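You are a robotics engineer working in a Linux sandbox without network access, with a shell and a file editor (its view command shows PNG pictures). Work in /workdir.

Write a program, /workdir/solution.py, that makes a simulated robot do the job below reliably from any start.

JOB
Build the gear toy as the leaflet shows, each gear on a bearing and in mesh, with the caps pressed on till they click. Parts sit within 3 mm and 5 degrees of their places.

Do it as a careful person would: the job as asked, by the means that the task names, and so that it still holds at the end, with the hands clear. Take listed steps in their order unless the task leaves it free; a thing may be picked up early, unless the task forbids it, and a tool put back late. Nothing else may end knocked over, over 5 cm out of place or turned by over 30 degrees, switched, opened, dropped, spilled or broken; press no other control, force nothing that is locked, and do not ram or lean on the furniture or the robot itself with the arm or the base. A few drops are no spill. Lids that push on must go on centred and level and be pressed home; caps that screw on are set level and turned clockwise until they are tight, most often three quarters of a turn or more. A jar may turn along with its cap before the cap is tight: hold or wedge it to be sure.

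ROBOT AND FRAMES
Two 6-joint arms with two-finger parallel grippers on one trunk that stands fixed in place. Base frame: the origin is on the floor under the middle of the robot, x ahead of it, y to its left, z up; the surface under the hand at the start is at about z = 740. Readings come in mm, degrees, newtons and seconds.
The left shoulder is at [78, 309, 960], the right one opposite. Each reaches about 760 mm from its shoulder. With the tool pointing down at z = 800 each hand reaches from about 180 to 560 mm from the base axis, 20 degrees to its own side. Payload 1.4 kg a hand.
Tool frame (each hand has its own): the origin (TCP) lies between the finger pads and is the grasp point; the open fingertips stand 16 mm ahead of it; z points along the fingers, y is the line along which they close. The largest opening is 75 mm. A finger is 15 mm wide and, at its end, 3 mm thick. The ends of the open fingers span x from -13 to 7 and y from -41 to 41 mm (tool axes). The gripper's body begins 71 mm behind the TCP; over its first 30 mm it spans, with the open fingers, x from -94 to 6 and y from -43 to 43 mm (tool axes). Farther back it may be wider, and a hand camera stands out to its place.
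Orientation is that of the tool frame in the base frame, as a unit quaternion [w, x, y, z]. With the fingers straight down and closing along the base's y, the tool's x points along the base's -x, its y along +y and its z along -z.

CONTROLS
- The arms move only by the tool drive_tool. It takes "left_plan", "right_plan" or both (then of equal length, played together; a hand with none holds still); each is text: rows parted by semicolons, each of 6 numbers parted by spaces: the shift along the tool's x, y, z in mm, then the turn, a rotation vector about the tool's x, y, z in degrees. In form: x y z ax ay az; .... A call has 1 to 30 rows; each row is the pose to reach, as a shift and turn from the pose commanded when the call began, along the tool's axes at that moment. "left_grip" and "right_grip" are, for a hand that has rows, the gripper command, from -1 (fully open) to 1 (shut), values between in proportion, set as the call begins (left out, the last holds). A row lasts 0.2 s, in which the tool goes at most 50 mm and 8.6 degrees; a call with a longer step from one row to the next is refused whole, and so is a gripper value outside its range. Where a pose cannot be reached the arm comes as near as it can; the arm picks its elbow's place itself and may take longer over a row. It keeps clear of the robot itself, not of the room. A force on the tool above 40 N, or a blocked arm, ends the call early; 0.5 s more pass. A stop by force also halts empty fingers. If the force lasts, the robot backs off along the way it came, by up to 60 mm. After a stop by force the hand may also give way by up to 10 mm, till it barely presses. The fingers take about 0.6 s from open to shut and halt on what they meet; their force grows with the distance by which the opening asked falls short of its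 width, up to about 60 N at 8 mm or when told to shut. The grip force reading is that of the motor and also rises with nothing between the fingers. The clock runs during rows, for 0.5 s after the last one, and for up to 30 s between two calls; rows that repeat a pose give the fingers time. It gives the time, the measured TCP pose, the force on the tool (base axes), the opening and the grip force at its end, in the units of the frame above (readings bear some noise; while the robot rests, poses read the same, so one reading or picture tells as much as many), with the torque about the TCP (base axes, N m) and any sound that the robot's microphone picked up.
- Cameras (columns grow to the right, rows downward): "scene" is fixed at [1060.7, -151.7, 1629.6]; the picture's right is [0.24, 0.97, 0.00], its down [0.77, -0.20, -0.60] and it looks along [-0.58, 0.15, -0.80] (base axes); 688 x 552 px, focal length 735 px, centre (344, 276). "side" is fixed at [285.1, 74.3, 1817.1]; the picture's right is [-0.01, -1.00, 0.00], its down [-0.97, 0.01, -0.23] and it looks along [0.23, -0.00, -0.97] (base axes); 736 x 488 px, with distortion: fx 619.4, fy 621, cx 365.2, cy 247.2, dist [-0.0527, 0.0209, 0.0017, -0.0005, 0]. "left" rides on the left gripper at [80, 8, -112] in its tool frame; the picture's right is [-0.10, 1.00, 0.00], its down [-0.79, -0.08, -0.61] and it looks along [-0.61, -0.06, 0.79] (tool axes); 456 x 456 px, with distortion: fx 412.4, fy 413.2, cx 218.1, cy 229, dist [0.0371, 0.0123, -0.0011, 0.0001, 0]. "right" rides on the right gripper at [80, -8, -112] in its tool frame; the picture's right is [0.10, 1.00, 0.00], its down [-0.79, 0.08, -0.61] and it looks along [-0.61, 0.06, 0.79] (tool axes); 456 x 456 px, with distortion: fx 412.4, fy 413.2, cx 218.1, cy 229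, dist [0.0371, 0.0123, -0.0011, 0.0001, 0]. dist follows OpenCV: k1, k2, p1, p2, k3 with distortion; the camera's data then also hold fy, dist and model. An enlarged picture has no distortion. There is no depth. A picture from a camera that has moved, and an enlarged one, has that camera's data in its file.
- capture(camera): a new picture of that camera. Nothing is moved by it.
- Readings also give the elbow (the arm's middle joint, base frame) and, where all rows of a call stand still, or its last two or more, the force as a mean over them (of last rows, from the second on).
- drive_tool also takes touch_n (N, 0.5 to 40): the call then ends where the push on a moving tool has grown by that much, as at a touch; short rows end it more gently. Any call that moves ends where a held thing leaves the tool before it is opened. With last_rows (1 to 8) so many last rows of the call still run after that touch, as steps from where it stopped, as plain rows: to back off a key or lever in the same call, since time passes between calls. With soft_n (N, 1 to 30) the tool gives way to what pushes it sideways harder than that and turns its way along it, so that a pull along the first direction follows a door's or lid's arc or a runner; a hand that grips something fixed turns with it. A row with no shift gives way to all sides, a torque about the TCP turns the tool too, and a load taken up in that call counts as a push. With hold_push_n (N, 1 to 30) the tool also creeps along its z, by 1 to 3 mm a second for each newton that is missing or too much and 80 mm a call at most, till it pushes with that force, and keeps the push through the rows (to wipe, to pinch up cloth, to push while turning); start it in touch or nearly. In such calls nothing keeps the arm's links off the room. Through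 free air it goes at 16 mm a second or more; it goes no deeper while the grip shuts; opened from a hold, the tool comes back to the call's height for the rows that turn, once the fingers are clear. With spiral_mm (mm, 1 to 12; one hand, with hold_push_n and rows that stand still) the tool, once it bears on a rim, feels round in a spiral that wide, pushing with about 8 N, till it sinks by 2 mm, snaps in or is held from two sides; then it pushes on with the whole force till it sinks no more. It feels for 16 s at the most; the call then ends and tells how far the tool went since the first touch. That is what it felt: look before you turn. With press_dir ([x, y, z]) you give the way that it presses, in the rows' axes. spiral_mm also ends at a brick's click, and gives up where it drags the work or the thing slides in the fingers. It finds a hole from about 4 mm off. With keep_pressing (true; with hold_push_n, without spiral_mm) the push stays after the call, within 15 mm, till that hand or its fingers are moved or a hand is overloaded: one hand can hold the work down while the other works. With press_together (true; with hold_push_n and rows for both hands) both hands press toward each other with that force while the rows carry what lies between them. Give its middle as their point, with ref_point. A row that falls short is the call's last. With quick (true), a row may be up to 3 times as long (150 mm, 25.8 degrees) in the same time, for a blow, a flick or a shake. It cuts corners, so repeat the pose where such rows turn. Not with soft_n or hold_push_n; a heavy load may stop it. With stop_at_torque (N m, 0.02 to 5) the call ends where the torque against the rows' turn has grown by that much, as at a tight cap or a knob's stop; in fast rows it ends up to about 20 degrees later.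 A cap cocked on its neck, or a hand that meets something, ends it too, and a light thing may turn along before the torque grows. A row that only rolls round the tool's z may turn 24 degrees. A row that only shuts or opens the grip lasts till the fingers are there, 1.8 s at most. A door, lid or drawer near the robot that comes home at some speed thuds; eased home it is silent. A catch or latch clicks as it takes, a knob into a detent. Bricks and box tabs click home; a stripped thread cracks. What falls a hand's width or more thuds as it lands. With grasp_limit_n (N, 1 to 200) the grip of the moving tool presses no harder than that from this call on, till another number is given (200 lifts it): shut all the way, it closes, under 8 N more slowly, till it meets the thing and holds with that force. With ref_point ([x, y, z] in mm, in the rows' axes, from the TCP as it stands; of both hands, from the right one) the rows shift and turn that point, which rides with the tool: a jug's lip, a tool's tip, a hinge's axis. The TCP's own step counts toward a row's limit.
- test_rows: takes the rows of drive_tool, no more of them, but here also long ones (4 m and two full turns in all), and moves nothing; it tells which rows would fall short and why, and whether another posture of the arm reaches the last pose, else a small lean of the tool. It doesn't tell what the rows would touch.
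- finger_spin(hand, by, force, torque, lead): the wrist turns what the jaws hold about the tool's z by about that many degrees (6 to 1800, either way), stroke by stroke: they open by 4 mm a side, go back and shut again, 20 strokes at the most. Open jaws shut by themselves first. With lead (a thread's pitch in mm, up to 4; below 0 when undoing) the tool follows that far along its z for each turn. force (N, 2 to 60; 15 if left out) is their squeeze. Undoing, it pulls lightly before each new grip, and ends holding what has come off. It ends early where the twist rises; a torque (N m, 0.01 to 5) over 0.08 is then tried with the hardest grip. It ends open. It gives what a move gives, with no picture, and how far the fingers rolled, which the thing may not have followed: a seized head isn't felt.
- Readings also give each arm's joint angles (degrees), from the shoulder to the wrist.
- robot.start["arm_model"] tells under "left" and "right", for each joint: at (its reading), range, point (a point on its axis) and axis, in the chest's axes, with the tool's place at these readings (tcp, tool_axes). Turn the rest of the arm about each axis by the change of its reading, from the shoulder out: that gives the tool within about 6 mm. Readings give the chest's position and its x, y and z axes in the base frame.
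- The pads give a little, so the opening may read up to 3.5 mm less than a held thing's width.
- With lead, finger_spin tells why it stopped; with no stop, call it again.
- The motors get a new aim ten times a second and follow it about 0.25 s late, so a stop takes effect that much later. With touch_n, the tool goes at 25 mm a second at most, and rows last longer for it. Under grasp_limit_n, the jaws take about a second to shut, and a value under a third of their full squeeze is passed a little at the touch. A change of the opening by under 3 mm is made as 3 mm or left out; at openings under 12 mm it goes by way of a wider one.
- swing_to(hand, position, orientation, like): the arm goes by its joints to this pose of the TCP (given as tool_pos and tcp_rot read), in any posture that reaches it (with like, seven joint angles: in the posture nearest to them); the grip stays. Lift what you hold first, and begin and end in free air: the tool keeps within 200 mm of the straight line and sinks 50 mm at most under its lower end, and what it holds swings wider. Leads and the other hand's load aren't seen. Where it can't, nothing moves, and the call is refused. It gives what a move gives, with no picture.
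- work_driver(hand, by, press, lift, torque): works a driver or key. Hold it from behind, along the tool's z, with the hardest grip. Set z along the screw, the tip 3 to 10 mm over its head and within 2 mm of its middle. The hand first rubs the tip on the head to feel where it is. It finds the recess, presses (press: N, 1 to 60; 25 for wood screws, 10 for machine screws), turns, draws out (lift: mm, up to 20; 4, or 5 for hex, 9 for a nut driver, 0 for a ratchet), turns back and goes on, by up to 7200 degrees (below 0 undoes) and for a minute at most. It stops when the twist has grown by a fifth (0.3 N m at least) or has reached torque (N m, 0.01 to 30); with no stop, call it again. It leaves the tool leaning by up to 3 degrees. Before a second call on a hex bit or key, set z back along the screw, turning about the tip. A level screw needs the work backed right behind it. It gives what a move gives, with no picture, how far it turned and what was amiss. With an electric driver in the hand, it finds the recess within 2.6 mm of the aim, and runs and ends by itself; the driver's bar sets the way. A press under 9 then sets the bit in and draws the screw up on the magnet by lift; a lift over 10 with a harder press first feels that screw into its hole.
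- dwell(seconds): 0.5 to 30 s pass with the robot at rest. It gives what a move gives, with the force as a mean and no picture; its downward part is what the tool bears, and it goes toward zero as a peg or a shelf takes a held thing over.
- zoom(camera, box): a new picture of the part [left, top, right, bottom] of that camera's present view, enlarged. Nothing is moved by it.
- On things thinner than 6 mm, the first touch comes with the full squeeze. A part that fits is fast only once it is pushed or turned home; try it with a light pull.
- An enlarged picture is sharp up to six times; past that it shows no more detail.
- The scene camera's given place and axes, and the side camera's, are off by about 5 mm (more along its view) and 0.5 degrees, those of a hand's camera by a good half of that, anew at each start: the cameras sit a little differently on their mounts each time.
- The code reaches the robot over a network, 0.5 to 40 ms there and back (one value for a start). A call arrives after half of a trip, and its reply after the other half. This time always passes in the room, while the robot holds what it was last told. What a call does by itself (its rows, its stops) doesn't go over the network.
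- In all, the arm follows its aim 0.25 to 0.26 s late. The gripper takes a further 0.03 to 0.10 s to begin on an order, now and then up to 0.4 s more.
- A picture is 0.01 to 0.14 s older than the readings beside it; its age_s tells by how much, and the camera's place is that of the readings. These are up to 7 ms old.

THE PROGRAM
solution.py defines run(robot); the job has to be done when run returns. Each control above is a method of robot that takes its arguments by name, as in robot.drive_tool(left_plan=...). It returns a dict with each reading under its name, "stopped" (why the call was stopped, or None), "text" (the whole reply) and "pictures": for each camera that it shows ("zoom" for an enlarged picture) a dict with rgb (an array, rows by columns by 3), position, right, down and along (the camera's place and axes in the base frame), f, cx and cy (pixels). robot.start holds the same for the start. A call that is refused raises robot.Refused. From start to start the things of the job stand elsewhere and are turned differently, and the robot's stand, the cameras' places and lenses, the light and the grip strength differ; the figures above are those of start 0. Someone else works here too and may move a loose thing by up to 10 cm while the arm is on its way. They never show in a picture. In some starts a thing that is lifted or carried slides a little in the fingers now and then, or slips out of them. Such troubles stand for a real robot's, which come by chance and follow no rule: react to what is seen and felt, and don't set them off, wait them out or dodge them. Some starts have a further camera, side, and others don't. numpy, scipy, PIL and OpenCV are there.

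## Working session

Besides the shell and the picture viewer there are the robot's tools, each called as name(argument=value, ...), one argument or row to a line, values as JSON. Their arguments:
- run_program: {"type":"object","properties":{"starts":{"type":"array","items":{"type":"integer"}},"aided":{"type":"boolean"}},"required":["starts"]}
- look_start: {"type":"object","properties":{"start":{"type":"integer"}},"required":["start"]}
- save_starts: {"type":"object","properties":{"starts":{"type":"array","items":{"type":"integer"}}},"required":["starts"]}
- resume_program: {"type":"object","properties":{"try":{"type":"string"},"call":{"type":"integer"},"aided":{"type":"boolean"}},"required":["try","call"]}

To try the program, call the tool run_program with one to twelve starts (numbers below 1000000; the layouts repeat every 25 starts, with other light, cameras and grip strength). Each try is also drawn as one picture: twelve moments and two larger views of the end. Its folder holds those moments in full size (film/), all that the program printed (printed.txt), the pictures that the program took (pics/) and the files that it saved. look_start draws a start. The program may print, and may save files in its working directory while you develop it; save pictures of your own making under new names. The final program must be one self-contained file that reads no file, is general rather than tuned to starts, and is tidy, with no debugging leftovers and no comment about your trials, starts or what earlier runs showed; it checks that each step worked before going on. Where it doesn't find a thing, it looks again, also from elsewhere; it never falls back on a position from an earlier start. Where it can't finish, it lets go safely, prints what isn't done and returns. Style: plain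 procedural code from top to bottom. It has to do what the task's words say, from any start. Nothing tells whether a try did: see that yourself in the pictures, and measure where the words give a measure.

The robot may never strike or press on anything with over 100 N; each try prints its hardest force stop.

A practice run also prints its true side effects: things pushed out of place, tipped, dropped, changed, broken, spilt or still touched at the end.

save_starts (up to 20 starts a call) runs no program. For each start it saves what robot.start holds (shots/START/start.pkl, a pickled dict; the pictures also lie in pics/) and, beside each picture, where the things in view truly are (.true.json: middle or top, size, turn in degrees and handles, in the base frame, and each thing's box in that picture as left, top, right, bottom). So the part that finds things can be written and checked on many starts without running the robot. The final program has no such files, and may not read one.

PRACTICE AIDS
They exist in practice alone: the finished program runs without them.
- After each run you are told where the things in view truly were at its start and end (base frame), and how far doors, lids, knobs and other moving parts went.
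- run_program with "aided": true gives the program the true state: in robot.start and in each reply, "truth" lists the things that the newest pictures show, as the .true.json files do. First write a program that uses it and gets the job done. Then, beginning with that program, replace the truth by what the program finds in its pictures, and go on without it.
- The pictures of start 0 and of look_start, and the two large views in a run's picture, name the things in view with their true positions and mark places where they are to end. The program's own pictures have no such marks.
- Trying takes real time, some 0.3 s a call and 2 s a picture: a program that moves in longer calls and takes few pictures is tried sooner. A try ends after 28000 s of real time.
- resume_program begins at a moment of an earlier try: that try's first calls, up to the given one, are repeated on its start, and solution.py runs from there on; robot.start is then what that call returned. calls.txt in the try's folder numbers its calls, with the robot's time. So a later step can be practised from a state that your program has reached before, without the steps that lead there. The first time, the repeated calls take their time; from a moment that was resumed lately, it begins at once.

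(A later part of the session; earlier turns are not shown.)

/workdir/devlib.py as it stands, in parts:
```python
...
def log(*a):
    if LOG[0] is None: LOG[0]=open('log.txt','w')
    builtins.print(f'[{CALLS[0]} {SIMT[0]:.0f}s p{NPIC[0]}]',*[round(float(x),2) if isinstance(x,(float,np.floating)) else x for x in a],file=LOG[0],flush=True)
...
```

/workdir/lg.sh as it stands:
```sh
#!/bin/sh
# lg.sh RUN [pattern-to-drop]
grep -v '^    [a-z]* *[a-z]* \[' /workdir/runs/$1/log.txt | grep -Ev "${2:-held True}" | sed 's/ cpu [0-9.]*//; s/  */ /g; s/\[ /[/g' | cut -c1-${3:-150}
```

run_program(
  starts=[4,13,14,15,16,17,18],
)

```text
start 4: the program ran to its end; ended at 1026 s after 976 calls; force stops 0; side effects: none; picture: runs/037_start4/film.png
truly, at the start (base frame, mm): gear toy base middle [540.0, -50.0, 798.0], turned -90.0 degrees; skate bearing middle [550.0, -210.0, 760.0], turned -90.0 degrees; double gear middle [665.0, -20.0, 762.0], turned 2.0 degrees; axle spacer middle [665.0, -148.0, 754.0], turned -30.0 degrees; skate bearing middle [538.0, -255.0, 760.0], turned -90.0 degrees; double gear middle [349.0, 109.0, 753.0], turned 168.0 degrees; axle spacer middle [701.0, -240.0, 748.0], turned -90.0 degrees; skate bearing middle [550.0, -300.0, 760.0], turned -90.0 degrees; double gear middle [555.0, 257.0, 762.0], turned 77.0 degrees; axle spacer middle [680.0, -311.0, 765.0], turned -15.0 degrees; skate bearing middle [538.0, -345.0, 760.0], turned -90.0 degrees; double gear middle [694.0, 305.0, 761.0], turned -13.0 degrees; axle spacer middle [594.0, -329.0, 771.0], turned 8.0 degrees; skate bearing middle [550.0, -390.0, 760.0], turned -90.0 degrees; crank gear middle [402.0, 227.0, 768.0], turned 6.0 degrees; axle cap middle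 [336.0, -243.0, 747.0], turned 69.0 degrees
truly, at the end (base frame, mm): gear toy base middle [460.0, 2.0, 798.0], turned -89.0 degrees; skate bearing middle [449.0, 73.0, 770.0], turned -59.0 degrees; double gear middle [449.0, 73.0, 781.0], turned 91.0 degrees; axle spacer middle [469.0, 38.0, 772.0], turned 120.0 degrees; skate bearing middle [470.0, 38.0, 781.0], turned -62.0 degrees; double gear middle [470.0, 37.0, 792.0], turned 142.0 degrees; axle spacer middle [449.0, 2.0, 778.0], turned -87.0 degrees; skate bearing middle [450.0, 2.0, 792.0], turned -73.0 degrees; double gear middle [449.0, 2.0, 803.0], turned 48.0 degrees; axle spacer middle [470.0, -33.0, 783.0], turned 62.0 degrees; skate bearing middle [470.0, -33.0, 803.0], turned -49.0 degrees; double gear middle [471.0, -33.0, 814.0], turned 178.0 degrees; axle spacer middle [450.0, -69.0, 789.0], turned 47.0 degrees; skate bearing middle [450.0, -69.0, 814.0], turned -51.0 degrees; crank gear middle [450.0, -69.0, 831.0], turned -50.0 degrees; axle cap middle [470.0, 38.0, 813.0], turned 77.0 degrees
1 The gear toy is built.

start 13: the program ran to its end; ended at 1047 s after 1055 calls; force stops 1, the hardest at 42 N; side effects: none; picture: runs/037_start13/film.png
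truly, at the start (base frame, mm): gear toy base middle [532.0, 110.0, 798.0], turned -90.0 degrees; skate bearing middle [542.0, -50.0, 760.0], turned -90.0 degrees; double gear middle [645.0, 238.0, 762.0], turned 149.0 degrees; axle spacer middle [644.0, -103.0, 754.0], turned -147.0 degrees; skate bearing middle [530.0, -95.0, 760.0], turned -90.0 degrees; double gear middle [386.0, 307.0, 762.0], turned -33.0 degrees; axle spacer middle [675.0, -14.0, 760.0], turned 40.0 degrees; skate bearing middle [542.0, -140.0, 760.0], turned -90.0 degrees; double gear middle [532.0, 350.0, 762.0], turned -16.0 degrees; axle spacer middle [600.0, -202.0, 765.0], turned -157.0 degrees; skate bearing middle [530.0, -185.0, 760.0], turned -90.0 degrees; double gear middle [580.0, 453.0, 762.0], turned -69.0 degrees; axle spacer middle [499.0, -284.0, 748.0], turned 0.0 degrees; skate bearing middle [542.0, -230.0, 760.0], turned -90.0 degrees; crank gear middle [408.0, 462.0, 768.0], turned -126.0 degrees; axle cap middle [416.0, -75.0, 756.0], turned -127.0 degrees
truly, at the end (base frame, mm): gear toy base middle [454.0, 110.0, 798.0], turned -83.0 degrees; skate bearing middle [435.0, 180.0, 771.0], turned -85.0 degrees; double gear middle [435.0, 180.0, 782.0], turned 129.0 degrees; axle spacer middle [460.0, 147.0, 772.0], turned -63.0 degrees; skate bearing middle [460.0, 147.0, 781.0], turned -31.0 degrees; double gear middle [460.0, 146.0, 792.0], turned -30.0 degrees; axle spacer middle [443.0, 109.0, 778.0], turned 17.0 degrees; skate bearing middle [444.0, 109.0, 792.0], turned -67.0 degrees; double gear middle [443.0, 109.0, 803.0], turned -61.0 degrees; axle spacer middle [468.0, 76.0, 783.0], turned -174.0 degrees; skate bearing middle [468.0, 76.0, 803.0],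 turned -18.0 degrees; double gear middle [468.0, 76.0, 814.0], turned -140.0 degrees; axle spacer middle [452.0, 38.0, 789.0], turned 128.0 degrees; skate bearing middle [452.0, 39.0, 814.0], turned -61.0 degrees; crank gear middle [452.0, 39.0, 831.0], turned 153.0 degrees; axle cap middle [460.0, 147.0, 813.0], turned -102.0 degrees
2 The gear toy is built.

start 14: the program ran to its end; ended at 870 s after 911 calls; force stops 0; side effects: none; picture: runs/037_start14/film.png
truly, at the start (base frame, mm): gear toy base middle [540.0, 0.0, 798.0], turned -90.0 degrees; skate bearing middle [550.0, -160.0, 760.0], turned -90.0 degrees; double gear middle [659.0, 145.0, 762.0], turned -110.0 degrees; axle spacer middle [640.0, 82.0, 754.0], turned -74.0 degrees; skate bearing middle [538.0, -205.0, 760.0], turned -90.0 degrees; double gear middle [376.0, 158.0, 759.0], turned -28.0 degrees; axle spacer middle [510.0, -159.0, 760.0], turned 0.0 degrees; skate bearing middle [550.0, -250.0, 760.0], turned -90.0 degrees; double gear middle [540.0, 240.0, 762.0], turned -16.0 degrees; axle spacer middle [688.0, -279.0, 765.0], turned 29.0 degrees; skate bearing middle [538.0, -295.0, 760.0], turned -90.0 degrees; double gear middle [607.0, 351.0, 762.0], turned -154.0 degrees; axle spacer middle [670.0, -379.0, 762.0], turned 149.0 degrees; skate bearing middle [550.0, -340.0, 760.0], turned -90.0 degrees; crank gear middle [414.0, 293.0, 768.0], turned -111.0 degrees; axle cap middle [327.0, -154.0, 747.0], turned 100.0 degrees
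truly, at the end (base frame, mm): gear toy base middle [483.0, 4.0, 798.0], turned -67.0 degrees; skate bearing middle [445.0, 65.0, 770.0], turned -73.0 degrees; double gear middle [445.0, 65.0, 781.0], turned -149.0 degrees; axle spacer middle [478.0, 40.0, 772.0], turned -73.0 degrees; skate bearing middle [478.0, 40.0, 781.0], turned -32.0 degrees; double gear middle [478.0, 41.0, 792.0], turned -44.0 degrees; axle spacer middle [473.0, 0.0, 778.0], turned -89.0 degrees; skate bearing middle [473.0, 0.0, 792.0], turned -42.0 degrees; double gear middle [474.0, -1.0, 803.0], turned -46.0 degrees; axle spacer middle [506.0, -25.0, 783.0], turned 144.0 degrees; skate bearing middle [506.0, -25.0, 803.0], turned -44.0 degrees; double gear middle [506.0, -25.0, 814.0], turned 173.0 degrees; axle spacer middle [501.0, -66.0, 789.0], turned -141.0 degrees; skate bearing middle [502.0, -65.0, 815.0], turned -39.0 degrees; crank gear middle [502.0, -66.0, 832.0], turned 166.0 degrees; axle cap middle [445.0, 65.0, 802.0], turned 134.0 degrees
2 The gear toy is built.

start 15: the program ran to its end; ended at 835 s after 833 calls; force stops 0; side effects: none; picture: runs/037_start15/film.png
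truly, at the start (base frame, mm): gear toy base middle [536.0, 4.0, 798.0], turned -91.0 degrees; skate bearing middle [543.0, -156.0, 760.0], turned -91.0 degrees; double gear middle [614.0, 183.0, 762.0], turned -91.0 degrees; axle spacer middle [622.0, 88.0, 754.0], turned 167.0 degrees; skate bearing middle [530.0, -201.0, 760.0], turned -91.0 degrees; double gear middle [464.0, 185.0, 762.0], turned -54.0 degrees; axle spacer middle [619.0, 20.0, 760.0], turned 161.0 degrees; skate bearing middle [541.0, -246.0, 760.0], turned -91.0 degrees; double gear middle [540.0, 244.0, 762.0], turned -17.0 degrees; axle spacer middle [642.0, -366.0, 765.0], turned -111.0 degrees; skate bearing middle [528.0, -291.0, 760.0], turned -91.0 degrees; double gear middle [583.0, 342.0, 762.0], turned 108.0 degrees; axle spacer middle [496.0, -330.0, 771.0], turned -149.0 degrees; skate bearing middle [539.0, -336.0, 760.0], turned -91.0 degrees; crank gear middle [261.0, 230.0, 759.0], turned 132.0 degrees; axle cap middle [406.0, -155.0, 756.0], turned -171.0 degrees
truly, at the end (base frame, mm): gear toy base middle [486.0, 11.0, 798.0], turned -70.0 degrees; skate bearing middle [452.0, 74.0, 771.0], turned -62.0 degrees; double gear middle [452.0, 74.0, 782.0], turned -103.0 degrees; axle spacer middle [483.0, 48.0, 772.0], turned 157.0 degrees; skate bearing middle [484.0, 48.0, 781.0], turned -28.0 degrees; double gear middle [484.0, 48.0, 792.0], turned -36.0 degrees; axle spacer middle [476.0, 7.0, 778.0], turned 177.0 degrees; skate bearing middle [477.0, 7.0, 792.0], turned -70.0 degrees; double gear middle [477.0, 7.0, 803.0], turned -55.0 degrees; axle spacer middle [508.0, -19.0, 783.0], turned -91.0 degrees; skate bearing middle [508.0, -19.0, 803.0], turned -49.0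 degrees; double gear middle [508.0, -19.0, 814.0], turned 75.0 degrees; axle spacer middle [500.0, -59.0, 789.0], turned -96.0 degrees; skate bearing middle [501.0, -59.0, 814.0], turned -46.0 degrees; crank gear middle [501.0, -59.0, 831.0], turned 58.0 degrees; axle cap middle [452.0, 74.0, 802.0], turned -151.0 degrees
0 The gear toy is built.

start 16: the program ran to its end; ended at 1323 s after 1166 calls; force stops 0; side effects: none; picture: runs/037_start16/film.png
truly, at the start (base frame, mm): gear toy base middle [540.0, -100.0, 798.0], turned -90.0 degrees; skate bearing middle [550.0, -260.0, 760.0], turned -90.0 degrees; double gear middle [638.0, -104.0, 762.0], turned 161.0 degrees; axle spacer middle [673.0, -208.0, 754.0], turned 93.0 degrees; skate bearing middle [538.0, -305.0, 760.0], turned -90.0 degrees; double gear middle [421.0, 66.0, 762.0], turned 27.0 degrees; axle spacer middle [680.0, -311.0, 760.0], turned -150.0 degrees; skate bearing middle [550.0, -350.0, 760.0], turned -90.0 degrees; double gear middle [504.0, 252.0, 762.0], turned 167.0 degrees; axle spacer middle [505.0, -345.0, 765.0], turned -149.0 degrees; skate bearing middle [538.0, -395.0, 760.0], turned -90.0 degrees; double gear middle [598.0, 234.0, 762.0], turned -99.0 degrees; axle spacer middle [659.0, -364.0, 771.0], turned -129.0 degrees; skate bearing middle [550.0, -440.0, 760.0], turned -90.0 degrees; crank gear middle [366.0, 223.0, 764.0], turned -125.0 degrees; axle cap middle [380.0, -275.0, 747.0], turned -47.0 degrees
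truly, at the end (base frame, mm): gear toy base middle [522.0, -6.0, 798.0], turned -141.0 degrees; skate bearing middle [571.0, 47.0, 770.0], turned -21.0 degrees; double gear middle [571.0, 46.0, 781.0], turned -91.0 degrees; axle spacer middle [556.0, 9.0, 772.0], turned -150.0 degrees; skate bearing middle [556.0, 8.0, 781.0], turned -7.0 degrees; double gear middle [556.0, 9.0, 792.0], turned -49.0 degrees; axle spacer middle [515.0, 2.0, 778.0], turned -26.0 degrees; skate bearing middle [515.0, 2.0, 792.0], turned -44.0 degrees; double gear middle [515.0, 2.0, 803.0], turned 160.0 degrees; axle spacer middle [500.0, -36.0, 783.0], turned -138.0 degrees; skate bearing middle [500.0, -36.0, 803.0], turned 8.0 degrees; double gear middle [501.0, -36.0, 814.0], turned 166.0 degrees; axle spacer middle [460.0, -42.0, 789.0], turned -91.0 degrees; skate bearing middle [460.0, -42.0, 814.0], turned -43.0 degrees; crank gear middle [460.0, -42.0, 831.0], turned 141.0 degrees; axle cap middle [556.0, 9.0, 813.0], turned 96.0 degrees
2 The gear toy is built.

start 17: the program ran to its end; ended at 7 s after 6 calls; force stops 0; side effects: none; picture: runs/037_start17/film.png
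truly, at the start (base frame, mm): gear toy base middle [545.0, 192.0, 798.0], turned -86.0 degrees; skate bearing middle [550.0, -160.0, 760.0], turned -90.0 degrees; double gear middle [660.0, -79.0, 762.0], turned 77.0 degrees; axle spacer middle [633.0, -20.0, 754.0], turned 2.0 degrees; skate bearing middle [538.0, -205.0, 760.0], turned -90.0 degrees; double gear middle [426.0, 200.0, 762.0], turned -59.0 degrees; axle spacer middle [590.0, -173.0, 760.0], turned -46.0 degrees; skate bearing middle [550.0, -250.0, 760.0], turned -90.0 degrees; double gear middle [685.0, 271.0, 762.0], turned -140.0 degrees; axle spacer middle [503.0, -365.0, 765.0], turned -42.0 degrees; skate bearing middle [538.0, -295.0, 760.0], turned -90.0 degrees; double gear middle [571.0, 377.0, 760.0], turned 63.0 degrees; axle spacer middle [676.0, -294.0, 771.0], turned -144.0 degrees; skate bearing middle [550.0, -340.0, 760.0], turned -90.0 degrees; crank gear middle [415.0, 383.0, 765.0], turned -85.0 degrees; axle cap middle [404.0, -182.0, 756.0], turned -50.0 degrees
truly, at the end (base frame, mm): gear toy base middle [545.0, 192.0, 798.0], turned -86.0 degrees; skate bearing middle [550.0, -160.0, 760.0], turned -90.0 degrees; double gear middle [660.0, -79.0, 762.0], turned 77.0 degrees; axle spacer middle [633.0, -20.0, 754.0], turned 2.0 degrees; skate bearing middle [538.0, -205.0, 760.0], turned -90.0 degrees; double gear middle [426.0, 200.0, 762.0], turned -59.0 degrees; axle spacer middle [590.0, -173.0, 760.0], turned -46.0 degrees; skate bearing middle [550.0, -250.0, 760.0], turned -90.0 degrees; double gear middle [685.0, 271.0, 762.0], turned -140.0 degrees; axle spacer middle [503.0, -365.0, 765.0], turned -42.0 degrees; skate bearing middle [538.0, -295.0, 760.0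], turned -90.0 degrees; double gear middle [571.0, 377.0, 760.0], turned 63.0 degrees; axle spacer middle [676.0, -294.0, 771.0], turned -144.0 degrees; skate bearing middle [550.0, -340.0, 760.0], turned -90.0 degrees; crank gear middle [415.0, 383.0, 765.0], turned -85.0 degrees; axle cap middle [404.0, -182.0, 756.0], turned -50.0 degrees
1 Not done: orange spacer on axle 2, yellow spacer on axle 3, green spacer on axle 4, blue spacer on axle 5, bearing on axle 1, bearing on axle 2, bearing on axle 3, bearing on axle 4, bearing on axle 5

start 18: the program ran to its end; ended at 971 s after 929 calls; force stops 0; side effects: none; picture: runs/037_start18/film.png
truly, at the start (base frame, mm): gear toy base middle [540.0, -50.0, 798.0], turned -90.0 degrees; skate bearing middle [550.0, -210.0, 760.0], turned -90.0 degrees; double gear middle [667.0, 79.0, 762.0], turned -97.0 degrees; axle spacer middle [637.0, -85.0, 754.0], turned -133.0 degrees; skate bearing middle [538.0, -255.0, 760.0], turned -90.0 degrees; double gear middle [404.0, 103.0, 762.0], turned 20.0 degrees; axle spacer middle [503.0, -238.0, 760.0], turned -120.0 degrees; skate bearing middle [550.0, -300.0, 760.0], turned -90.0 degrees; double gear middle [700.0, 265.0, 760.0], turned -88.0 degrees; axle spacer middle [678.0, -298.0, 765.0], turned -11.0 degrees; skate bearing middle [538.0, -345.0, 760.0], turned -90.0 degrees; double gear middle [557.0, 308.0, 762.0], turned -18.0 degrees; axle spacer middle [622.0, -349.0, 771.0], turned 56.0 degrees; skate bearing middle [550.0, -390.0, 760.0], turned -90.0 degrees; crank gear middle [443.0, 330.0, 766.0], turned -168.0 degrees; axle cap middle [423.0, -209.0, 756.0], turned 37.0 degrees
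truly, at the end (base frame, mm): gear toy base middle [466.0, -50.0, 798.0], turned -78.0 degrees; double gear middle [441.0, 17.0, 782.0], turned -143.0 degrees; axle spacer middle [468.0, -13.0, 772.0], turned -121.0 degrees; skate bearing middle [468.0, -13.0, 781.0], turned -65.0 degrees; double gear middle [469.0, -13.0, 792.0], turned 36.0 degrees; axle spacer middle [455.0, -52.0, 778.0], turned -88.0 degrees; skate bearing middle [456.0, -52.0, 792.0], turned -41.0 degrees; double gear middle [456.0, -52.0, 803.0], turned 162.0 degrees; axle spacer middle [483.0, -82.0, 783.0], turned -145.0 degrees; skate bearing middle [483.0, -82.0, 803.0], turned -48.0 degrees; double gear middle [483.0, -83.0, 814.0], turned -151.0 degrees; axle spacer middle [470.0, -121.0, 789.0], turned 87.0 degrees; skate bearing middle [470.0, -121.0, 814.0], turned -63.0 degrees; crank gear middle [471.0, -121.0, 831.0], turned 18.0 degrees; axle cap middle [441.0, 17.0, 802.0], turned 56.0 degrees; axle cap middle [468.0, -13.0, 813.0], turned -65.0 degrees
2 The gear toy is built.
```

```bash
cd /workdir; cat > tr.sh <<'E'
#!/bin/sh
for d in /workdir/runs/$1_start*; do echo == $(basename $d) sights $(grep -c sight $d/log.txt); grep -E 'TROUBLE|STOPPED|TOY|SLID|EXC|thud' $d/log.txt | sed 's/  */ /g; s/\[ /[/g; s/ sc .*//' | cut -c1-150; done
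E
chmod +x tr.sh; ./tr.sh 037; cat runs/037_start17/log.txt | cut -c1-300
```

```text
== 037_start13 sights 85
[125 138s p52] TOY [453.2 114.5 749.5] -84.25
[125 138s p52] SLID [-80.1 -4.5 0. ]
[133 149s p53] STOPPED stopped in row 4 (left hand): the force on the tool passed its limit at 42 N (the readings are from after the stop); the comman
[139 155s p54] TOY [451. 112.7 749.5] -82.77
[139 155s p54] SLID [16.8 -24.5 0. ]
[210 252s p69] STOPPED stopped in row 5 (left hand): the held thing left the tool; the commanded pose is now the measured one
[210 252s p69] TROUBLE the left arm did not get where it was sent (stopped in row 5 (left hand): the held thing left the tool; the commanded pose is n
[215 259s p70] TOY [450.7 112.7 749.5] -82.87
[221 266s p73] TROUBLE the yellow spacer is not where it was at advance > pick
[226 271s p74] TOY [452. 114.6 749.5] -82.6
== 037_start14 sights 81
[132 159s p57] TOY [475.8 4.1 749.9] -66.25
[132 159s p57] SLID [-84.7 -3.1 0. ]
[168 202s p68] TROUBLE the yellow spacer is not where it was at advance > pick
[175 209s p69] TOY [477. 4.9 749.9] -65.98
[305 331s p110] STOPPED stopped in row 1 (right hand): the held thing left the tool; the commanded pose is now the measured one
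[675 662s p228] TROUBLE the left arm did not get where it was sent (5 mm short) at advance > pick > move
[682 670s p229] TOY [477.6 6.1 749.9] -66.29
== 037_start15 sights 70
[134 157s p57] TOY [483.7 6.2 750.1] -70.11
[134 157s p57] SLID [-85.6 -1.4 0. ]
== 037_start16 sights 70
[124 147s p54] STOPPED stopped in row 1 (right hand): the held thing left the tool; the commanded pose is now the measured one
[128 152s p55] TOY [473. -83.7 749.6] -122.29
[128 152s p55] SLID [-80.1 7.9 0. ]
[144 177s p56] STOPPED stopped in row 3 (left hand): the held thing left the tool; the commanded pose is now the measured one
[150 185s p57] TOY [531.2 -4.4 749.6] -141.63
[150 185s p57] SLID [47. 83.7 0. ]
[1059 1186s p294] STOPPED stopped in row 4 (right hand): the held thing left the tool; the commanded pose is now the measured one
[1059 1186s p294] TEXT ['heard: thud']
[1059 1186s p294] TROUBLE the right arm did not get where it was sent (stopped in row 4 (right hand): the held thing left the tool; the commanded pose
[1064 1192s p295] TOY [533.9 -4.7 749.6] -141.59
[1085 1222s p304] STOPPED stopped in row 30 (left hand): the held thing left the tool; the commanded pose is now the measured one
[1085 1222s p304] TEXT ['heard: thud']
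[1085 1222s p304] TROUBLE the left arm did not get where it was sent (stopped in row 30 (left hand): the held thing left the tool; the commanded pose 
[1090 1229s p305] TOY [533.2 -3. 749.6] -141.79
== 037_start17 sights 0
[6 7s p1] TROUBLE the right arm cannot swing there (it found no way there; nothing moved) at calibrate > find_base > swing
== 037_start18 sights 64
[122 147s p49] TOY [470.3 -55.9 749.7] -78.47
[122 147s p49] SLID [-86. -5.6 0. ]
[214 244s p74] STOPPED stopped in row 22 (right hand): the held thing left the tool; the commanded pose is now the measured one
[214 244s p74] TEXT ['heard: thud']
[214 244s p74] TROUBLE the right arm did not get where it was sent (stopped in row 22 (right hand): the held thing left the tool; the commanded pose i
[219 251s p75] TOY [469.8 -53.4 749.7] -78.27
[817 849s p251] TROUBLE the cap is not seen in the hand at advance > pick > see_held
[821 857s p252] TOY [471.7 -54.2 749.7] -78.31
== 037_start4 sights 73
[126 142s p52] TOY [471.6 -2.1 749.3] -90.01
[126 142s p52] SLID [-82. 53.4 0. ]
[214 261s p75] TROUBLE the yellow spacer is not where it was at advance > pick
[219 268s p76] TOY [470.9 -1.9 749.3] -90.01
[6 7s p1] TROUBLE the right arm cannot swing there (it found no way there; nothing moved) at calibrate > find_base > swing
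[6 7s p1] PRINT Stopped: the right arm cannot swing there (it found no way there; nothing moved)
[6 7s p1] PRINT Not done: orange spacer on axle 2, yellow spacer on axle 3, green spacer on axle 4, blue spacer on axle 5, bearing on axle 1, bearing on axle 2, bearing on axle 3, bearing on axle 4, bearing on axle 5, red gear on axle 1, orange gear on axle 2, yellow gear on axle 3, green gear on ax
[6 7s p1] END real 6
```

```bash
cd /workdir; ls runs | head -22 | tr '\n' ' '; grep -l "def slide_base" runs/*/solution.py | head -3; f=$(grep -l "def slide_base" runs/*/solution.py | head -1); grep -A26 "def slide_base" $f | cut -c1-170; cat x_drag.py; cat t_slide.py; sed -n 126,140p runs/037_start13/calls.txt | cut -c1-200
```

```text
002_start0 003_start0 004_start0 004_start25 004_start50 005_start0 006_start0 007_start0 007_start25 009_start4 010_start4 010_start9 011_start4 012_start0 013_start0 014_start0 015_start0 016_start0 017_start0 018_start0 019_start0 020_start0 runs/026_start2/solution.py
runs/027_start2/solution.py
runs/028_start0/solution.py
def slide_base(cell, axle, shift):
    """Takes the base by an axle and slides that axle along the mat."""
    maps, loose, best = height_maps(cell), height_maps(cell, toy=False), (np.inf,)
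    tip = apply(cell["base"], AXLES[axle])
    col, row = cells(tip, 1)
    maps[:, row - 21:row + 22, col - 21:col + 22] = cell["base"][2, 3] + COLLAR_TOP
    for arm in cell["arms"].values():
        for depth in (45, 35, 25, 15):
            poses = pose(tip - depth * UP - ORIENTATIONS @ PAD, ORIENTATIONS)
            cost = rate(arm, maps, poses, 24) + rate(arm, loose, shifted(poses, shift), 24) - depth / 10
            best = min(best, (cost.min(), arm, poses[cost.argmin()], depth), key=lambda move: move[0])
    if best[0] == np.inf:
        return
    _, arm, grasp, depth = best
    take_over(cell, arm)
    grasp = inv(cell["base"]) @ grasp
    travel(cell, arm, shifted(cell["base"] @ grasp, (depth + 25) * UP), 24)
    see_toy(cell, [picture(arm)], 15)
    move(arm, shifted(cell["base"] @ grasp, (depth + 8) * UP), 50, 2.0)
    move(arm, cell["base"] @ grasp, 50, 2.0)
    set_fingers(arm, 0, grasp_limit_n=40)
    start = arm["read"]
    for _ in range(2 if arm["width"] > 4 else 0):
        drive(arm, [shifted(arm["aim"], shift - (arm["read"] - start)[:3, 3] * (1, 1, 0))], 40)
    cell["base"] = shifted(cell["base"], (arm["read"] - start)[:3, 3] * (1, 1, 0))
    drive(arm, [arm["read"]], 40)
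    let_go(arm, 24, depth + 25)
def run(robot):
    robot=Spy(robot);hooks();cell=restore(robot,'/workdir/runs/033_start9/cp_0.pkl')
    wrap_fn('drive',lambda r,t,arm,*a,**k:log(tool_txt(arm['tool']),'aim-read',offset(arm['aim'],arm['read']),'F',arm['force'],'T',np.array(r[arm['hand']+'_torque'])*10,'w',arm['width'],r[arm['hand']+'_finger_force']))
    try: draw_base(cell)
    except Exception: log(trace())
from solution import *
import solution as S
cell=restore(None,'runs/027_start2/cp_1.pkl');cell['fitted']=[];cell['loose']=[];cell['pegs']=[]
class Stop(Exception):pass
def tr(cell,arm,T,w=None): raise Stop(arm['hand']+' '+tool_txt(T))
S.travel=tr;S.take_over=lambda *a:0
for x,y,h in [(540,0,-90),(540,50,-90),(560,-14,91),(542,99,-90),(605,-119,77),(596,-8,113),(620,0,90),(620,0,-115),(620,0,-65),(620,60,-65),(620,-60,-65),(630,130,-110)]:
    cell['base']=pose((x,y,749),euler('Z',h))
    g=base_place(cell)
    try: slide_base(cell,(g-cell['base'])[:3,3]);r='none'
    except Stop as e: r=e
    print(x,y,h,g[:2,3],r)
126 140.5 s drive_tool
127 140.5 s zoom
128 141.9 s drive_tool
129 143.2 s drive_tool
130 144.9 s drive_tool
131 146.7 s drive_tool
132 147.6 s drive_tool
133 149.1 s drive_tool
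134 149.8 s drive_tool
135 150.7 s drive_tool
136 152.4 s drive_tool
137 153.2 s drive_tool
138 154.9 s drive_tool
139 154.9 s zoom
140 157.9 s drive_tool
```

View /workdir/runs/037_start16/film.png

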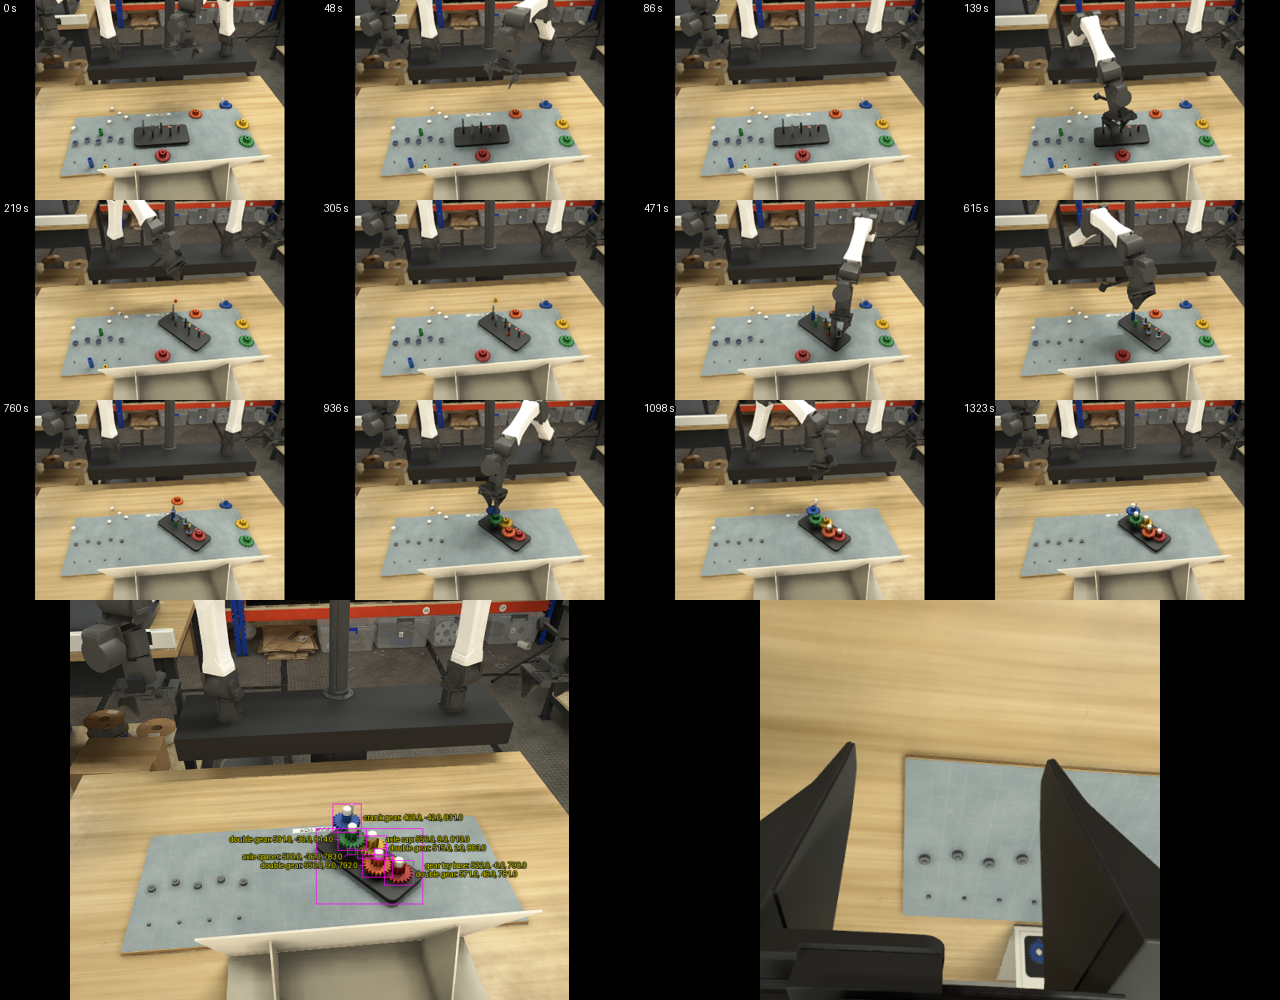

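```bash
cd /workdir; for d in runs/02[678]_* runs/029* runs/03[0-4]_*; do echo == $d $(grep -c 'two neighbouring' $d/solution.py); grep -E 'BASE|TOY|SLID' $d/log.txt | head -7 | sed 's/  */ /g; s/\[ /[/g; s/ sc .*//; s/ mat.*//' | cut -c1-110; done; grep -A16 "def draw_base" runs/027_start2/solution.py | cut -c1-160; head -50 runs/034_start9/log.txt | sed 's/  */ /g; s/\[ /[/g' | cut -c1-170
```

```text
== runs/026_start2 0
== runs/027_start2 0
[102 98s p46] BASE [533.1 1.2 749.2] -90.12 goal [440. 0. 749.2]
[116 118s p48] TOY [443.4 7.1 749.2] -58.22
[130 139s p50] TOY [419.5 1.9 749.2] -72.1
[144 161s p52] TOY [420.4 -0.2 749.2] -72.69
[157 178s p54] TOY [421.3 0.6 749.2] -73.05
== runs/028_start0 1
[104 89s p50] BASE [556.6 -9. 748.4] 92.02 goal [450. 0. 748.4]
[118 110s p52] TOY [451.5 -1.4 748.4] 89.94
[118 110s p52] BASE [451.5 -1.4 748.4] 89.94 goal [450. 0. 748.4]
[118 110s p52] BASE [451.5 -1.4 748.4] 89.94 goal [450. 0. 748.4]
[180 176s p71] TOY [451.6 -3.9 748.4] 89.86
[185 180s p72] TOY [453.6 -4. 748.4] 89.72
[190 184s p73] TOY [452.7 -3.6 748.4] 89.79
== runs/028_start1 1
[143 130s p74] BASE [538.8 104.6 749.1] -89.41 goal [470. 70. 749.1]
[155 147s p76] TOY [478.6 77.5 749.1] -80.45
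[155 147s p76] BASE [478.6 77.5 749.1] -80.45 goal [470. 70. 749.1]
[155 147s p76] BASE [478.6 77.5 749.1] -80.45 goal [470. 70. 749.1]
[319 315s p140] TOY [480. 79.9 749.1] -80.23
[431 423s p210] TOY [479.7 79.6 749.1] -80.22
[544 531s p281] TOY [480.1 79.8 749.1] -80.28
== runs/028_start4 1
[107 90s p51] BASE [550.7 -51.7 748.4] -90.22 goal [470. 0. 748.4]
[120 111s p53] TOY [478.3 -5.6 748.4] -98.82
[120 111s p53] BASE [478.3 -5.6 748.4] -98.82 goal [480. 0. 748.4]
[120 111s p53] BASE [478.3 -5.6 748.4] -98.82 goal [480. 0. 748.4]
[160 157s p61] TOY [501. -25.4 748.4] -99.11
[185 180s p67] TOY [491.1 -16.2 748.4] -99.2
== runs/028_start5 1
[102 89s p46] BASE [601.1 -116.9 747. ] 76.8 goal [480. -60. 747.]
[115 110s p48] TOY [486.3 -64. 747. ] 74.61
[115 110s p48] BASE [486.3 -64. 747. ] 74.61 goal [480. -50. 747.]
[115 110s p48] BASE [486.3 -64. 747. ] 74.61 goal [480. -50. 747.]
[458 412s p151] TOY [486.9 -66. 747. ] 74.33
== runs/028_start8 1
[112 102s p51] BASE [596.7 -11.8 748.2] 112.61 goal [500. 0. 748.2]
[128 124s p53] TOY [505.2 -7.4 748.2] 107.47
[128 124s p53] BASE [505.2 -7.4 748.2] 107.47 goal [490. 0. 748.2]
[128 124s p53] BASE [505.2 -7.4 748.2] 107.47 goal [490. 0. 748.2]
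== runs/028_start9 1
[107 93s p51] BASE [537.4 44.7 749.1] -90.25 goal [450. 40. 749.1]
[120 116s p53] TOY [470.6 40.2 749.1] -55.83
[120 116s p53] BASE [470.6 40.2 749.1] -55.83 goal [510. 30. 749.1]
[132 131s p55] TOY [474.1 43.4 749.1] -58.16
[132 131s p55] BASE [474.1 43.4 749.1] -58.16 goal [500. 20. 749.1]
[146 148s p57] TOY [474.4 42.6 749.1] -57.64
[152 152s p58] TOY [475.8 44.3 749.1] -57.46
== runs/029_start4 1
== runs/030_start4 1
== runs/031_start4 1
== runs/032_start4 1
== runs/033_start1 1
[118 129s p57] BASE [537.9 105.3 749.4] -89.53 goal [470. 70. 749.4]
[134 152s p59] TOY [480.2 77.7 749.4] -82.92
[134 152s p59] SLID [-67.9 -35.3 0. ]
[134 152s p59] BASE [480.2 77.7 749.4] -82.92 goal [470. 60. 749.4]
[134 152s p59] BASE [480.2 77.7 749.4] -82.92 goal [470. 60. 749.4]
[143 174s p61] TOY [480. 77.7 749.4] -83.02
[238 293s p88] TOY [479.9 78.7 749.4] -82.8
== runs/033_start9 1
[108 123s p51] BASE [536.4 44.6 749.9] -90.22 goal [460. 30. 749.9]
[124 147s p53] TOY [505.9 41.3 749.9] -78.7
[124 147s p53] SLID [-76.4 -14.6 0. ]
[124 147s p53] BASE [505.9 41.3 749.9] -78.7 goal [480. 40. 749.9]
[139 165s p55] TOY [484.1 43.8 749.9] -74.42
[139 165s p55] SLID [-25.9 -1.3 0. ]
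[139 165s p55] BASE [484.1 43.8 749.9] -74.42 goal [480. 40. 749.9]
== runs/034_start9 1
[108 0s p0] BASE [536.4 44.6 749.9] -90.22 goal [460. 30. 749.9]
[124 147s p2] TOY [506.8 37.7 749.9] -77.35
[124 147s p2] SLID [-76.4 -14.6 0. ]
[124 147s p2] BASE [506.8 37.7 749.9] -77.35 goal [480. 40. 749.9]
[140 166s p4] TOY [486.2 42.2 749.9] -75.28
[140 166s p4] SLID [-26.8 2.3 0. ]
[140 166s p4] BASE [486.2 42.2 749.9] -75.28 goal [480. 40. 749.9]
def draw_base(cell):
    """Slides the base to where both arms work on it with ease: by its middle first, then by an end that is out of line."""
    goal = base_place(cell)
    for axles in ((2,), (0, 4), (0, 4), (0, 4)):
        shifts = (apply(goal, AXLES) - apply(cell["base"], AXLES)) * (1, 1, 0)
        axle = max(axles, key=lambda axle: norm(shifts[axle]))
        if norm(shifts[axle]) > 18:
            slide_base(cell, axle, shifts[axle])


# ---------------------------------------------------------------- the job

STEPS = ([(colour + " spacer", axle) for axle, colour in enumerate(COLOURS) if axle] + [("bearing", axle) for axle in range(5)]
         + [(colour + " gear", axle) for axle, colour in enumerate(COLOURS)] + [("cap", axle) for axle in range(5)])


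def recover(cell):
[108 0s p0] CHECKPOINT 0 real 90
[108 0s p0] BASE [536.4 44.6 749.9] -90.22 goal [460. 30. 749.9] mat [536. 42. 749.9]
[109 128s p0] [534.7 63.2 882.8] yaw -30 pitch 25 aim-read [0.2 0.4 -1.5 0. -0.1 0.2] F [0.8 -1.3 0.4] T [0.1 0.4 -0.3] w 67.0 0.0
[110 129s p0] [531.9 64.7 869.7] yaw -30 pitch 25 aim-read [0.9 -0.5 -2.1 -0. -0.3 -0.3] F [-1.7 0.8 1. ] T [0.2 0.3 0. ] w 67.0 0.0
[112 131s p1] [532.8 65.2 844. ] yaw -30 pitch 25 aim-read [1. 0. 0.1 0.1 -0.1 0.3] F [-4.3 1.9 0.1] T [0. -0.5 0.2] w 67.0 0.1
[113 132s p1] [533.6 63.6 849.3] yaw -30 pitch 25 aim-read [0.4 0.2 0.8 -0. 0.2 0.3] F [-1.3 2.3 -1.3] T [-0.4 -0.4 -0.4] w 67.0 0.0
[114 133s p1] [533. 64.4 789.1] yaw -30 pitch 25 aim-read [0.8 -0.1 -2.8 -0.1 0. 0.1] F [0.7 -0.4 0.2] T [0.1 0.3 -0.1] w 67.0 0.0
[115 135s p1] [532.7 65.3 787.6] yaw -30 pitch 25 aim-read [1.1 -1. -1.3 -0.2 0.1 0. ] F [2.6 -1.4 3. ] T [1.7 1. -0.3] w 48.7 35.2
[116 136s p1] [530.3 61.8 788.2] yaw -30 pitch 27 aim-read [-9. 0.1 -2.5 0.6 1.9 0.5] F [6.9 2.2 1.6] T [-4.9 5. -2.2] w 48.7 35.0
[117 137s p1] [515.3 63.6 789.3] yaw -26 pitch 28 aim-read [-16.1 -3. -3.9 0.8 3.2 -3.3] F [8.1 2.9 0.6] T [-7.5 1.7 2.6] w 48.9 35.6
[118 139s p1] [488.9 69.7 786.9] yaw -34 pitch 25 aim-read [-9.4 -14.3 -0.7 -3.8 2.7 0.1] F [4.9 3.4 1.1] T [0.5 -1.6 -3.9] w 44.1 27.0
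[119 141s p1] STOPPED stopped in row 3 (left hand): the held thing left the tool; the commanded pose is now the measured one
[119 141s p1] [493.7 85.5 787.8] yaw -32 pitch 25 aim-read [0. 0. 0. 0. 0. 0.] F [2.7 1.7 2.5] T [-3.4 4.7 -0.1] w 8.0 35.0
[120 143s p1] [496.7 95.1 790.5] yaw -31 pitch 24 aim-read [-3. -9.7 -2.7 -2. 0.6 -1.4] F [-1.6 8.6 7.4] T [-7.6 0.1 -1. ] w 66.1 0.1
[121 145s p1] [495.7 92.1 873.1] yaw -31 pitch 24 aim-read [1.8 2.4 2.3 0.6 -0.2 0.4] F [1.6 -1.3 -0.3] T [-0.7 -0.4 -0.3] w 66.8 0.0
[122 145s p1] [497.4 89.8 887.2] yaw -31 pitch 25 aim-read [-1.1 1.8 2.6 0.3 0. 0.2] F [1. -1.1 -0.8] T [-0.1 0. 0.5] w 66.8 0.0
[123 147s p1] [362.1 87. 983.5] yaw -0 pitch 5 aim-read [-0.2 0.2 2.1 -0.1 -0.1 0.5] F [0.3 0.3 -0.8] T [0. 0.1 -0.3] w 66.8 0.1
[124 147s p2] TOY [506.8 37.7 749.9] -77.35 sc 0.16 0.00
[124 147s p2] SLID [-76.4 -14.6 0. ]
[124 147s p2] BASE [506.8 37.7 749.9] -77.35 goal [480. 40. 749.9] mat [536. 42. 749.9]
[125 150s p2] [497.2 56. 882.3] yaw -18 pitch 25 aim-read [2.9 1.2 -1.4 0.3 -0.3 0.3] F [-1.6 0.6 0.4] T [-0.2 0.4 0.3] w 66.8 0.0
[126 151s p2] [497.8 54.7 870.9] yaw -18 pitch 25 aim-read [1.8 1.6 -2.2 0.1 0. 0.5] F [0.2 0.1 2. ] T [-0.2 0.4 -0.5] w 66.8 0.1
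[128 152s p3] [497.8 56.8 847.9] yaw -17 pitch 25 aim-read [2.4 2.3 -1.3 0.3 0. 0.5] F [-4.6 2.4 -0.2] T [0. -0.4 0.2] w 66.8 0.1
[129 153s p3] [499.5 56.3 849.5] yaw -17 pitch 25 aim-read [1.4 2.5 -1. 0.5 0.2 -0. ] F [-1.2 1.4 -1.1] T [0.2 -0.2 0. ] w 66.8 0.0
[130 153s p3] [498.2 59.1 846.3] yaw -17 pitch 25 aim-read [1.7 2.3 -0.8 0.3 -0. 0.2] F [0.4 -0.8 -0.3] T [0.4 -0.1 0.2] w 66.8 0.0
[131 155s p3] [498.7 57.9 786.2] yaw -17 pitch 25 aim-read [0.8 2.5 -1.4 0.2 0. 0.3] F [-1.5 0.8 1.6] T [0.1 0.2 -0.2] w 66.8 0.0
[132 157s p3] [498.7 58.2 785.3] yaw -17 pitch 25 aim-read [0.8 2.3 -0.5 0. -0.1 0.3] F [-3.8 2.7 -0.2] T [-1.3 -1.2 -0.6] w 48.7 34.9
[133 158s p3] [495.9 55.5 786.3] yaw -17 pitch 27 aim-read [-9.4 6.1 -2.3 1. 2.4 0.2] F [8.7 -2.9 0.3] T [2.3 1.5 -1.1] w 48.7 35.7
[134 160s p3] [476. 59.4 785.5] yaw -16 pitch 28 aim-read [-12.7 7. -1.4 1.5 2.8 -0.6] F [7.3 -2.8 0.3] T [0.8 0. 0.5] w 48.7 35.3
[135 161s p3] [475.9 59.9 784.9] yaw -16 pitch 28 aim-read [0.1 -0.5 0.6 -0.1 -0.1 -0.2] F [0.3 1.5 0.4] T [-3. -0.6 0.4] w 48.7 35.3
[136 162s p3] [475.4 58.8 784.9] yaw -16 pitch 28 aim-read [0.6 0.6 0.6 -0. -0.1 0.1] F [1.4 -0.8 1. ] T [0.5 0.1 0.2] w 66.8 0.0
[137 163s p3] [477.1 58.5 866. ] yaw -16 pitch 28 aim-read [-0.6 1.6 1.8 0.1 -0. 0. ] F [0.2 1.2 -1.8] T [0.1 -0.3 0.2] w 66.8 0.1
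[138 164s p3] [477.9 58.2 878.7] yaw -16 pitch 28 aim-read [0.1 1.7 2.2 0.1 -0.1 -0.1] F [-1.3 0.6 -1.9] T [-0.2 -0.3 0.3] w 66.8 0.1
[139 166s p3] [354.5 80.4 981.3] yaw -0 pitch 5 aim-read [-1. 1.7 2.3 0. 0.2 0.3] F [0. -0.1 -1.9] T [-0.2 -0.4 0.1] w 66.8 0.1
[140 166s p4] TOY [486.2 42.2 749.9] -75.28 sc 0.17 0.00
[140 166s p4] SLID [-26.8 2.3 0. ]
[140 166s p4] BASE [486.2 42.2 749.9] -75.28 goal [480. 40. 749.9] mat [536. 42. 749.9]
```

```bash
cd /workdir; ./tr.sh 035 | grep -v -E "cap is not where" | cut -c1-120 | awk '/^==/{n=0} n++<9'; ./lg.sh 037_start14 | sed -n '/p10[6-9]\]/p;/p11[0-4]\]/p;/p22[6-9]\]/p;/p23[01]\]/p'
```

```text
== 035_start0 sights 3
[128 140s p54] TOY [452. -3.6 749.1] 90.59
[128 140s p54] SLID [-104.5 7.5 0. ]
[194 231s p70] STOPPED stopped in row 28 (left hand): the held thing left the tool; the commanded pose is now the measur
[194 231s p70] TEXT ['heard: thud']
[194 231s p70] TROUBLE the left arm did not get where it was sent (stopped in row 28 (left hand): the held thing left th
[199 239s p71] TOY [451.2 -4.2 749.1] 90.6
[207 248s p76] TROUBLE the yellow spacer is out of reach at advance
[212 253s p77] TOY [452.4 -3.9 749.1] 90.55
== 035_start10 sights 72
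[123 141s p52] TOY [478.9 6. 750. ] -80.9
[123 141s p52] SLID [-76.2 1.6 0. ]
== 035_start11 sights 93
[124 144s p49] TOY [472.5 -15.9 750.2] -96.2
[124 144s p49] SLID [-79.2 53.8 0. ]
[234 230s p95] TROUBLE the yellow spacer does not go onto its axle at advance > thread > start_on_axle
[238 235s p96] TOY [474.8 -18.1 750.2] -96.35
== 035_start12 sights 75
[136 148s p56] TOY [474.1 -0.3 748.9] -84.87
[136 148s p56] SLID [-80.9 -46.3 0. ]
== 035_start3 sights 68
[129 143s p54] TOY [458.2 3.2 749.8] -84.18
[129 143s p54] SLID [-82.7 -47.5 0. ]
== 035_start4 sights 70
[126 139s p53] TOY [480.8 -8.5 749.6] -97.78
[126 139s p53] SLID [-81.7 52.2 0. ]
[192 213s p72] TROUBLE the yellow spacer is not where it was at advance > pick
[198 220s p73] TOY [482.6 -10.1 749.6] -97.81
[873 872s p282] TOY [481.7 -7.9 749.6] -97.54
[891 892s p291] TOY [483.6 -10.4 749.6] -97.94
[925 940s p303] TOY [483.9 -8.1 749.6] -97.63
[939 965s p308] TOY [482.6 -10.5 749.6] -98.09
== 035_start6 sights 77
[134 152s p58] TOY [494.5 8.1 749.4] -69.58
[134 152s p58] SLID [-78. -5.4 0. ]
[591 604s p191] TROUBLE the orange gear is not where it was at advance > pick
[597 611s p192] TOY [496.5 11. 749.4] -69.42
== 035_start7 sights 80
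[125 137s p53] TOY [474.6 49.1 749.6] -63.86
[125 137s p53] SLID [-76.9 2.2 0. ]
[134 150s p54] STOPPED stopped in row 3 (left hand): the held thing left the tool; the commanded pose is now the measure
[142 160s p55] TOY [499.2 63.6 749.6] -78.12
[142 160s p55] SLID [35.4 10.9 0. ]
[148 168s p57] TROUBLE the orange spacer is out of reach at advance
[154 173s p58] TOY [498.9 64.2 749.6] -77.95
== 035_start8 sights 31
[122 137s p54] TROUBLE the right arm did not get where it was sent (19 mm short) at draw_base > slide_base > move
[128 144s p55] TOY [596.1 -11. 748.3] 112.93
[134 157s p56] TROUBLE the left arm did not get where it was sent (26 mm short) at draw_base > slide_base > move
[140 164s p57] TOY [594.6 -12.4 748.3] 112.6
[157 190s p58] STOPPED stopped in row 2 (right hand): the held thing left the tool; the commanded pose is now the measur
[164 198s p59] TOY [520. 9.7 748.3] 92.14
[164 198s p59] SLID [-94.6 12.4 0. ]
[183 219s p61] TOY [476. -8.9 748.3] 98.52
[296 326s p106] sight [0.8 -1. 82.2] tilt 0 F [-2. -1.2 0.3] G [6.5 -0.3 19.7] sc 0.80 0.82
[300 328s p108] sight [0.4 0.4 83.2] tilt 0 F [2.7 0.1 -0.1] G [6.5 -0.3 19.7] sc 0.80 0.81
[303 329s p110] sight [0. 0.2 75.6] tilt 0 F [0. 0.4 1.2] G [6.4 -0.3 19.7] sc 0.79 0.82
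[305 331s p110] STOPPED stopped in row 1 (right hand): the held thing left the tool; the commanded pose is now the measured one
[305 331s p110] press 75.63 -> 66.9 Fz 1 2 end [-0.9 -0.6 2.2]
[309 333s p112] SEAT blue spacer rise 0.3 felt 66.9 spin -0.0 sc 0.77 0.82 base [475.8 8.4 749.1] -66
[309 333s p112] CHECKPOINT 4 real 521
[309 333s p112] PLAN bearing [538.3 -165.5 761.6] lean 1 m 0.89 right [535.4 -167.2 775. ] yaw 30 pitch 20 goal seat
[312 337s p113] look 0.92 from plan [8.4 9. -4.5] lean 0 
[312 337s p113] picked False bearing [546.7 -156.5 753.5] lean 0 m 0.92 w 33.8 G [0. 0. 0.]
[312 337s p113] PLAN bearing [546.7 -156.5 753.5] lean 0 m 0.92 right [543.7 -158.3 769.4] yaw 30 pitch 20 goal seat
[316 340s p114] look 0.9 from plan [-0.8 1.4 4.1] lean 0 
[666 650s p227] SEAT green gear rise -0.06 felt -0.25 spin 0.3 sc 0.75 0.57 base [476. 3.2 749.9] -66
[666 650s p227] CHECKPOINT 13 real 1295
[666 650s p227] PLAN blue gear [406.9 295.9 763.1] lean 0 m 0.89 left [404.4 291.5 778.5] yaw 60 pitch 30 goal seat
[670 658s p228] look 0.93 from plan [1.8 1.6 -0.2] lean 1 
[675 662s p228] TROUBLE the left arm did not get where it was sent (5 mm short) at advance > pick > move
[675 662s p228] PRINT Trying again: the left arm did not get where it was sent (5 mm short)
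[682 670s p229] TOY [477.6 6.1 749.9] -66.29 sc 0.21 0.00
[682 670s p229] SURVEY missing [] 
[682 670s p229] PLAN blue gear [408.8 297.5 763.2] lean 1 m 0.93 left [405.2 293.9 778.6] yaw 45 pitch 30 goal seat
[685 676s p230] look 0.89 from plan [-0.1 -0.5 -0.4] lean 1 
[691 682s p231] picked True blue gear [408.7 297. 763.2] lean 1 m 0.93 w 19.8 G [4.4 0.1 13.6]
```

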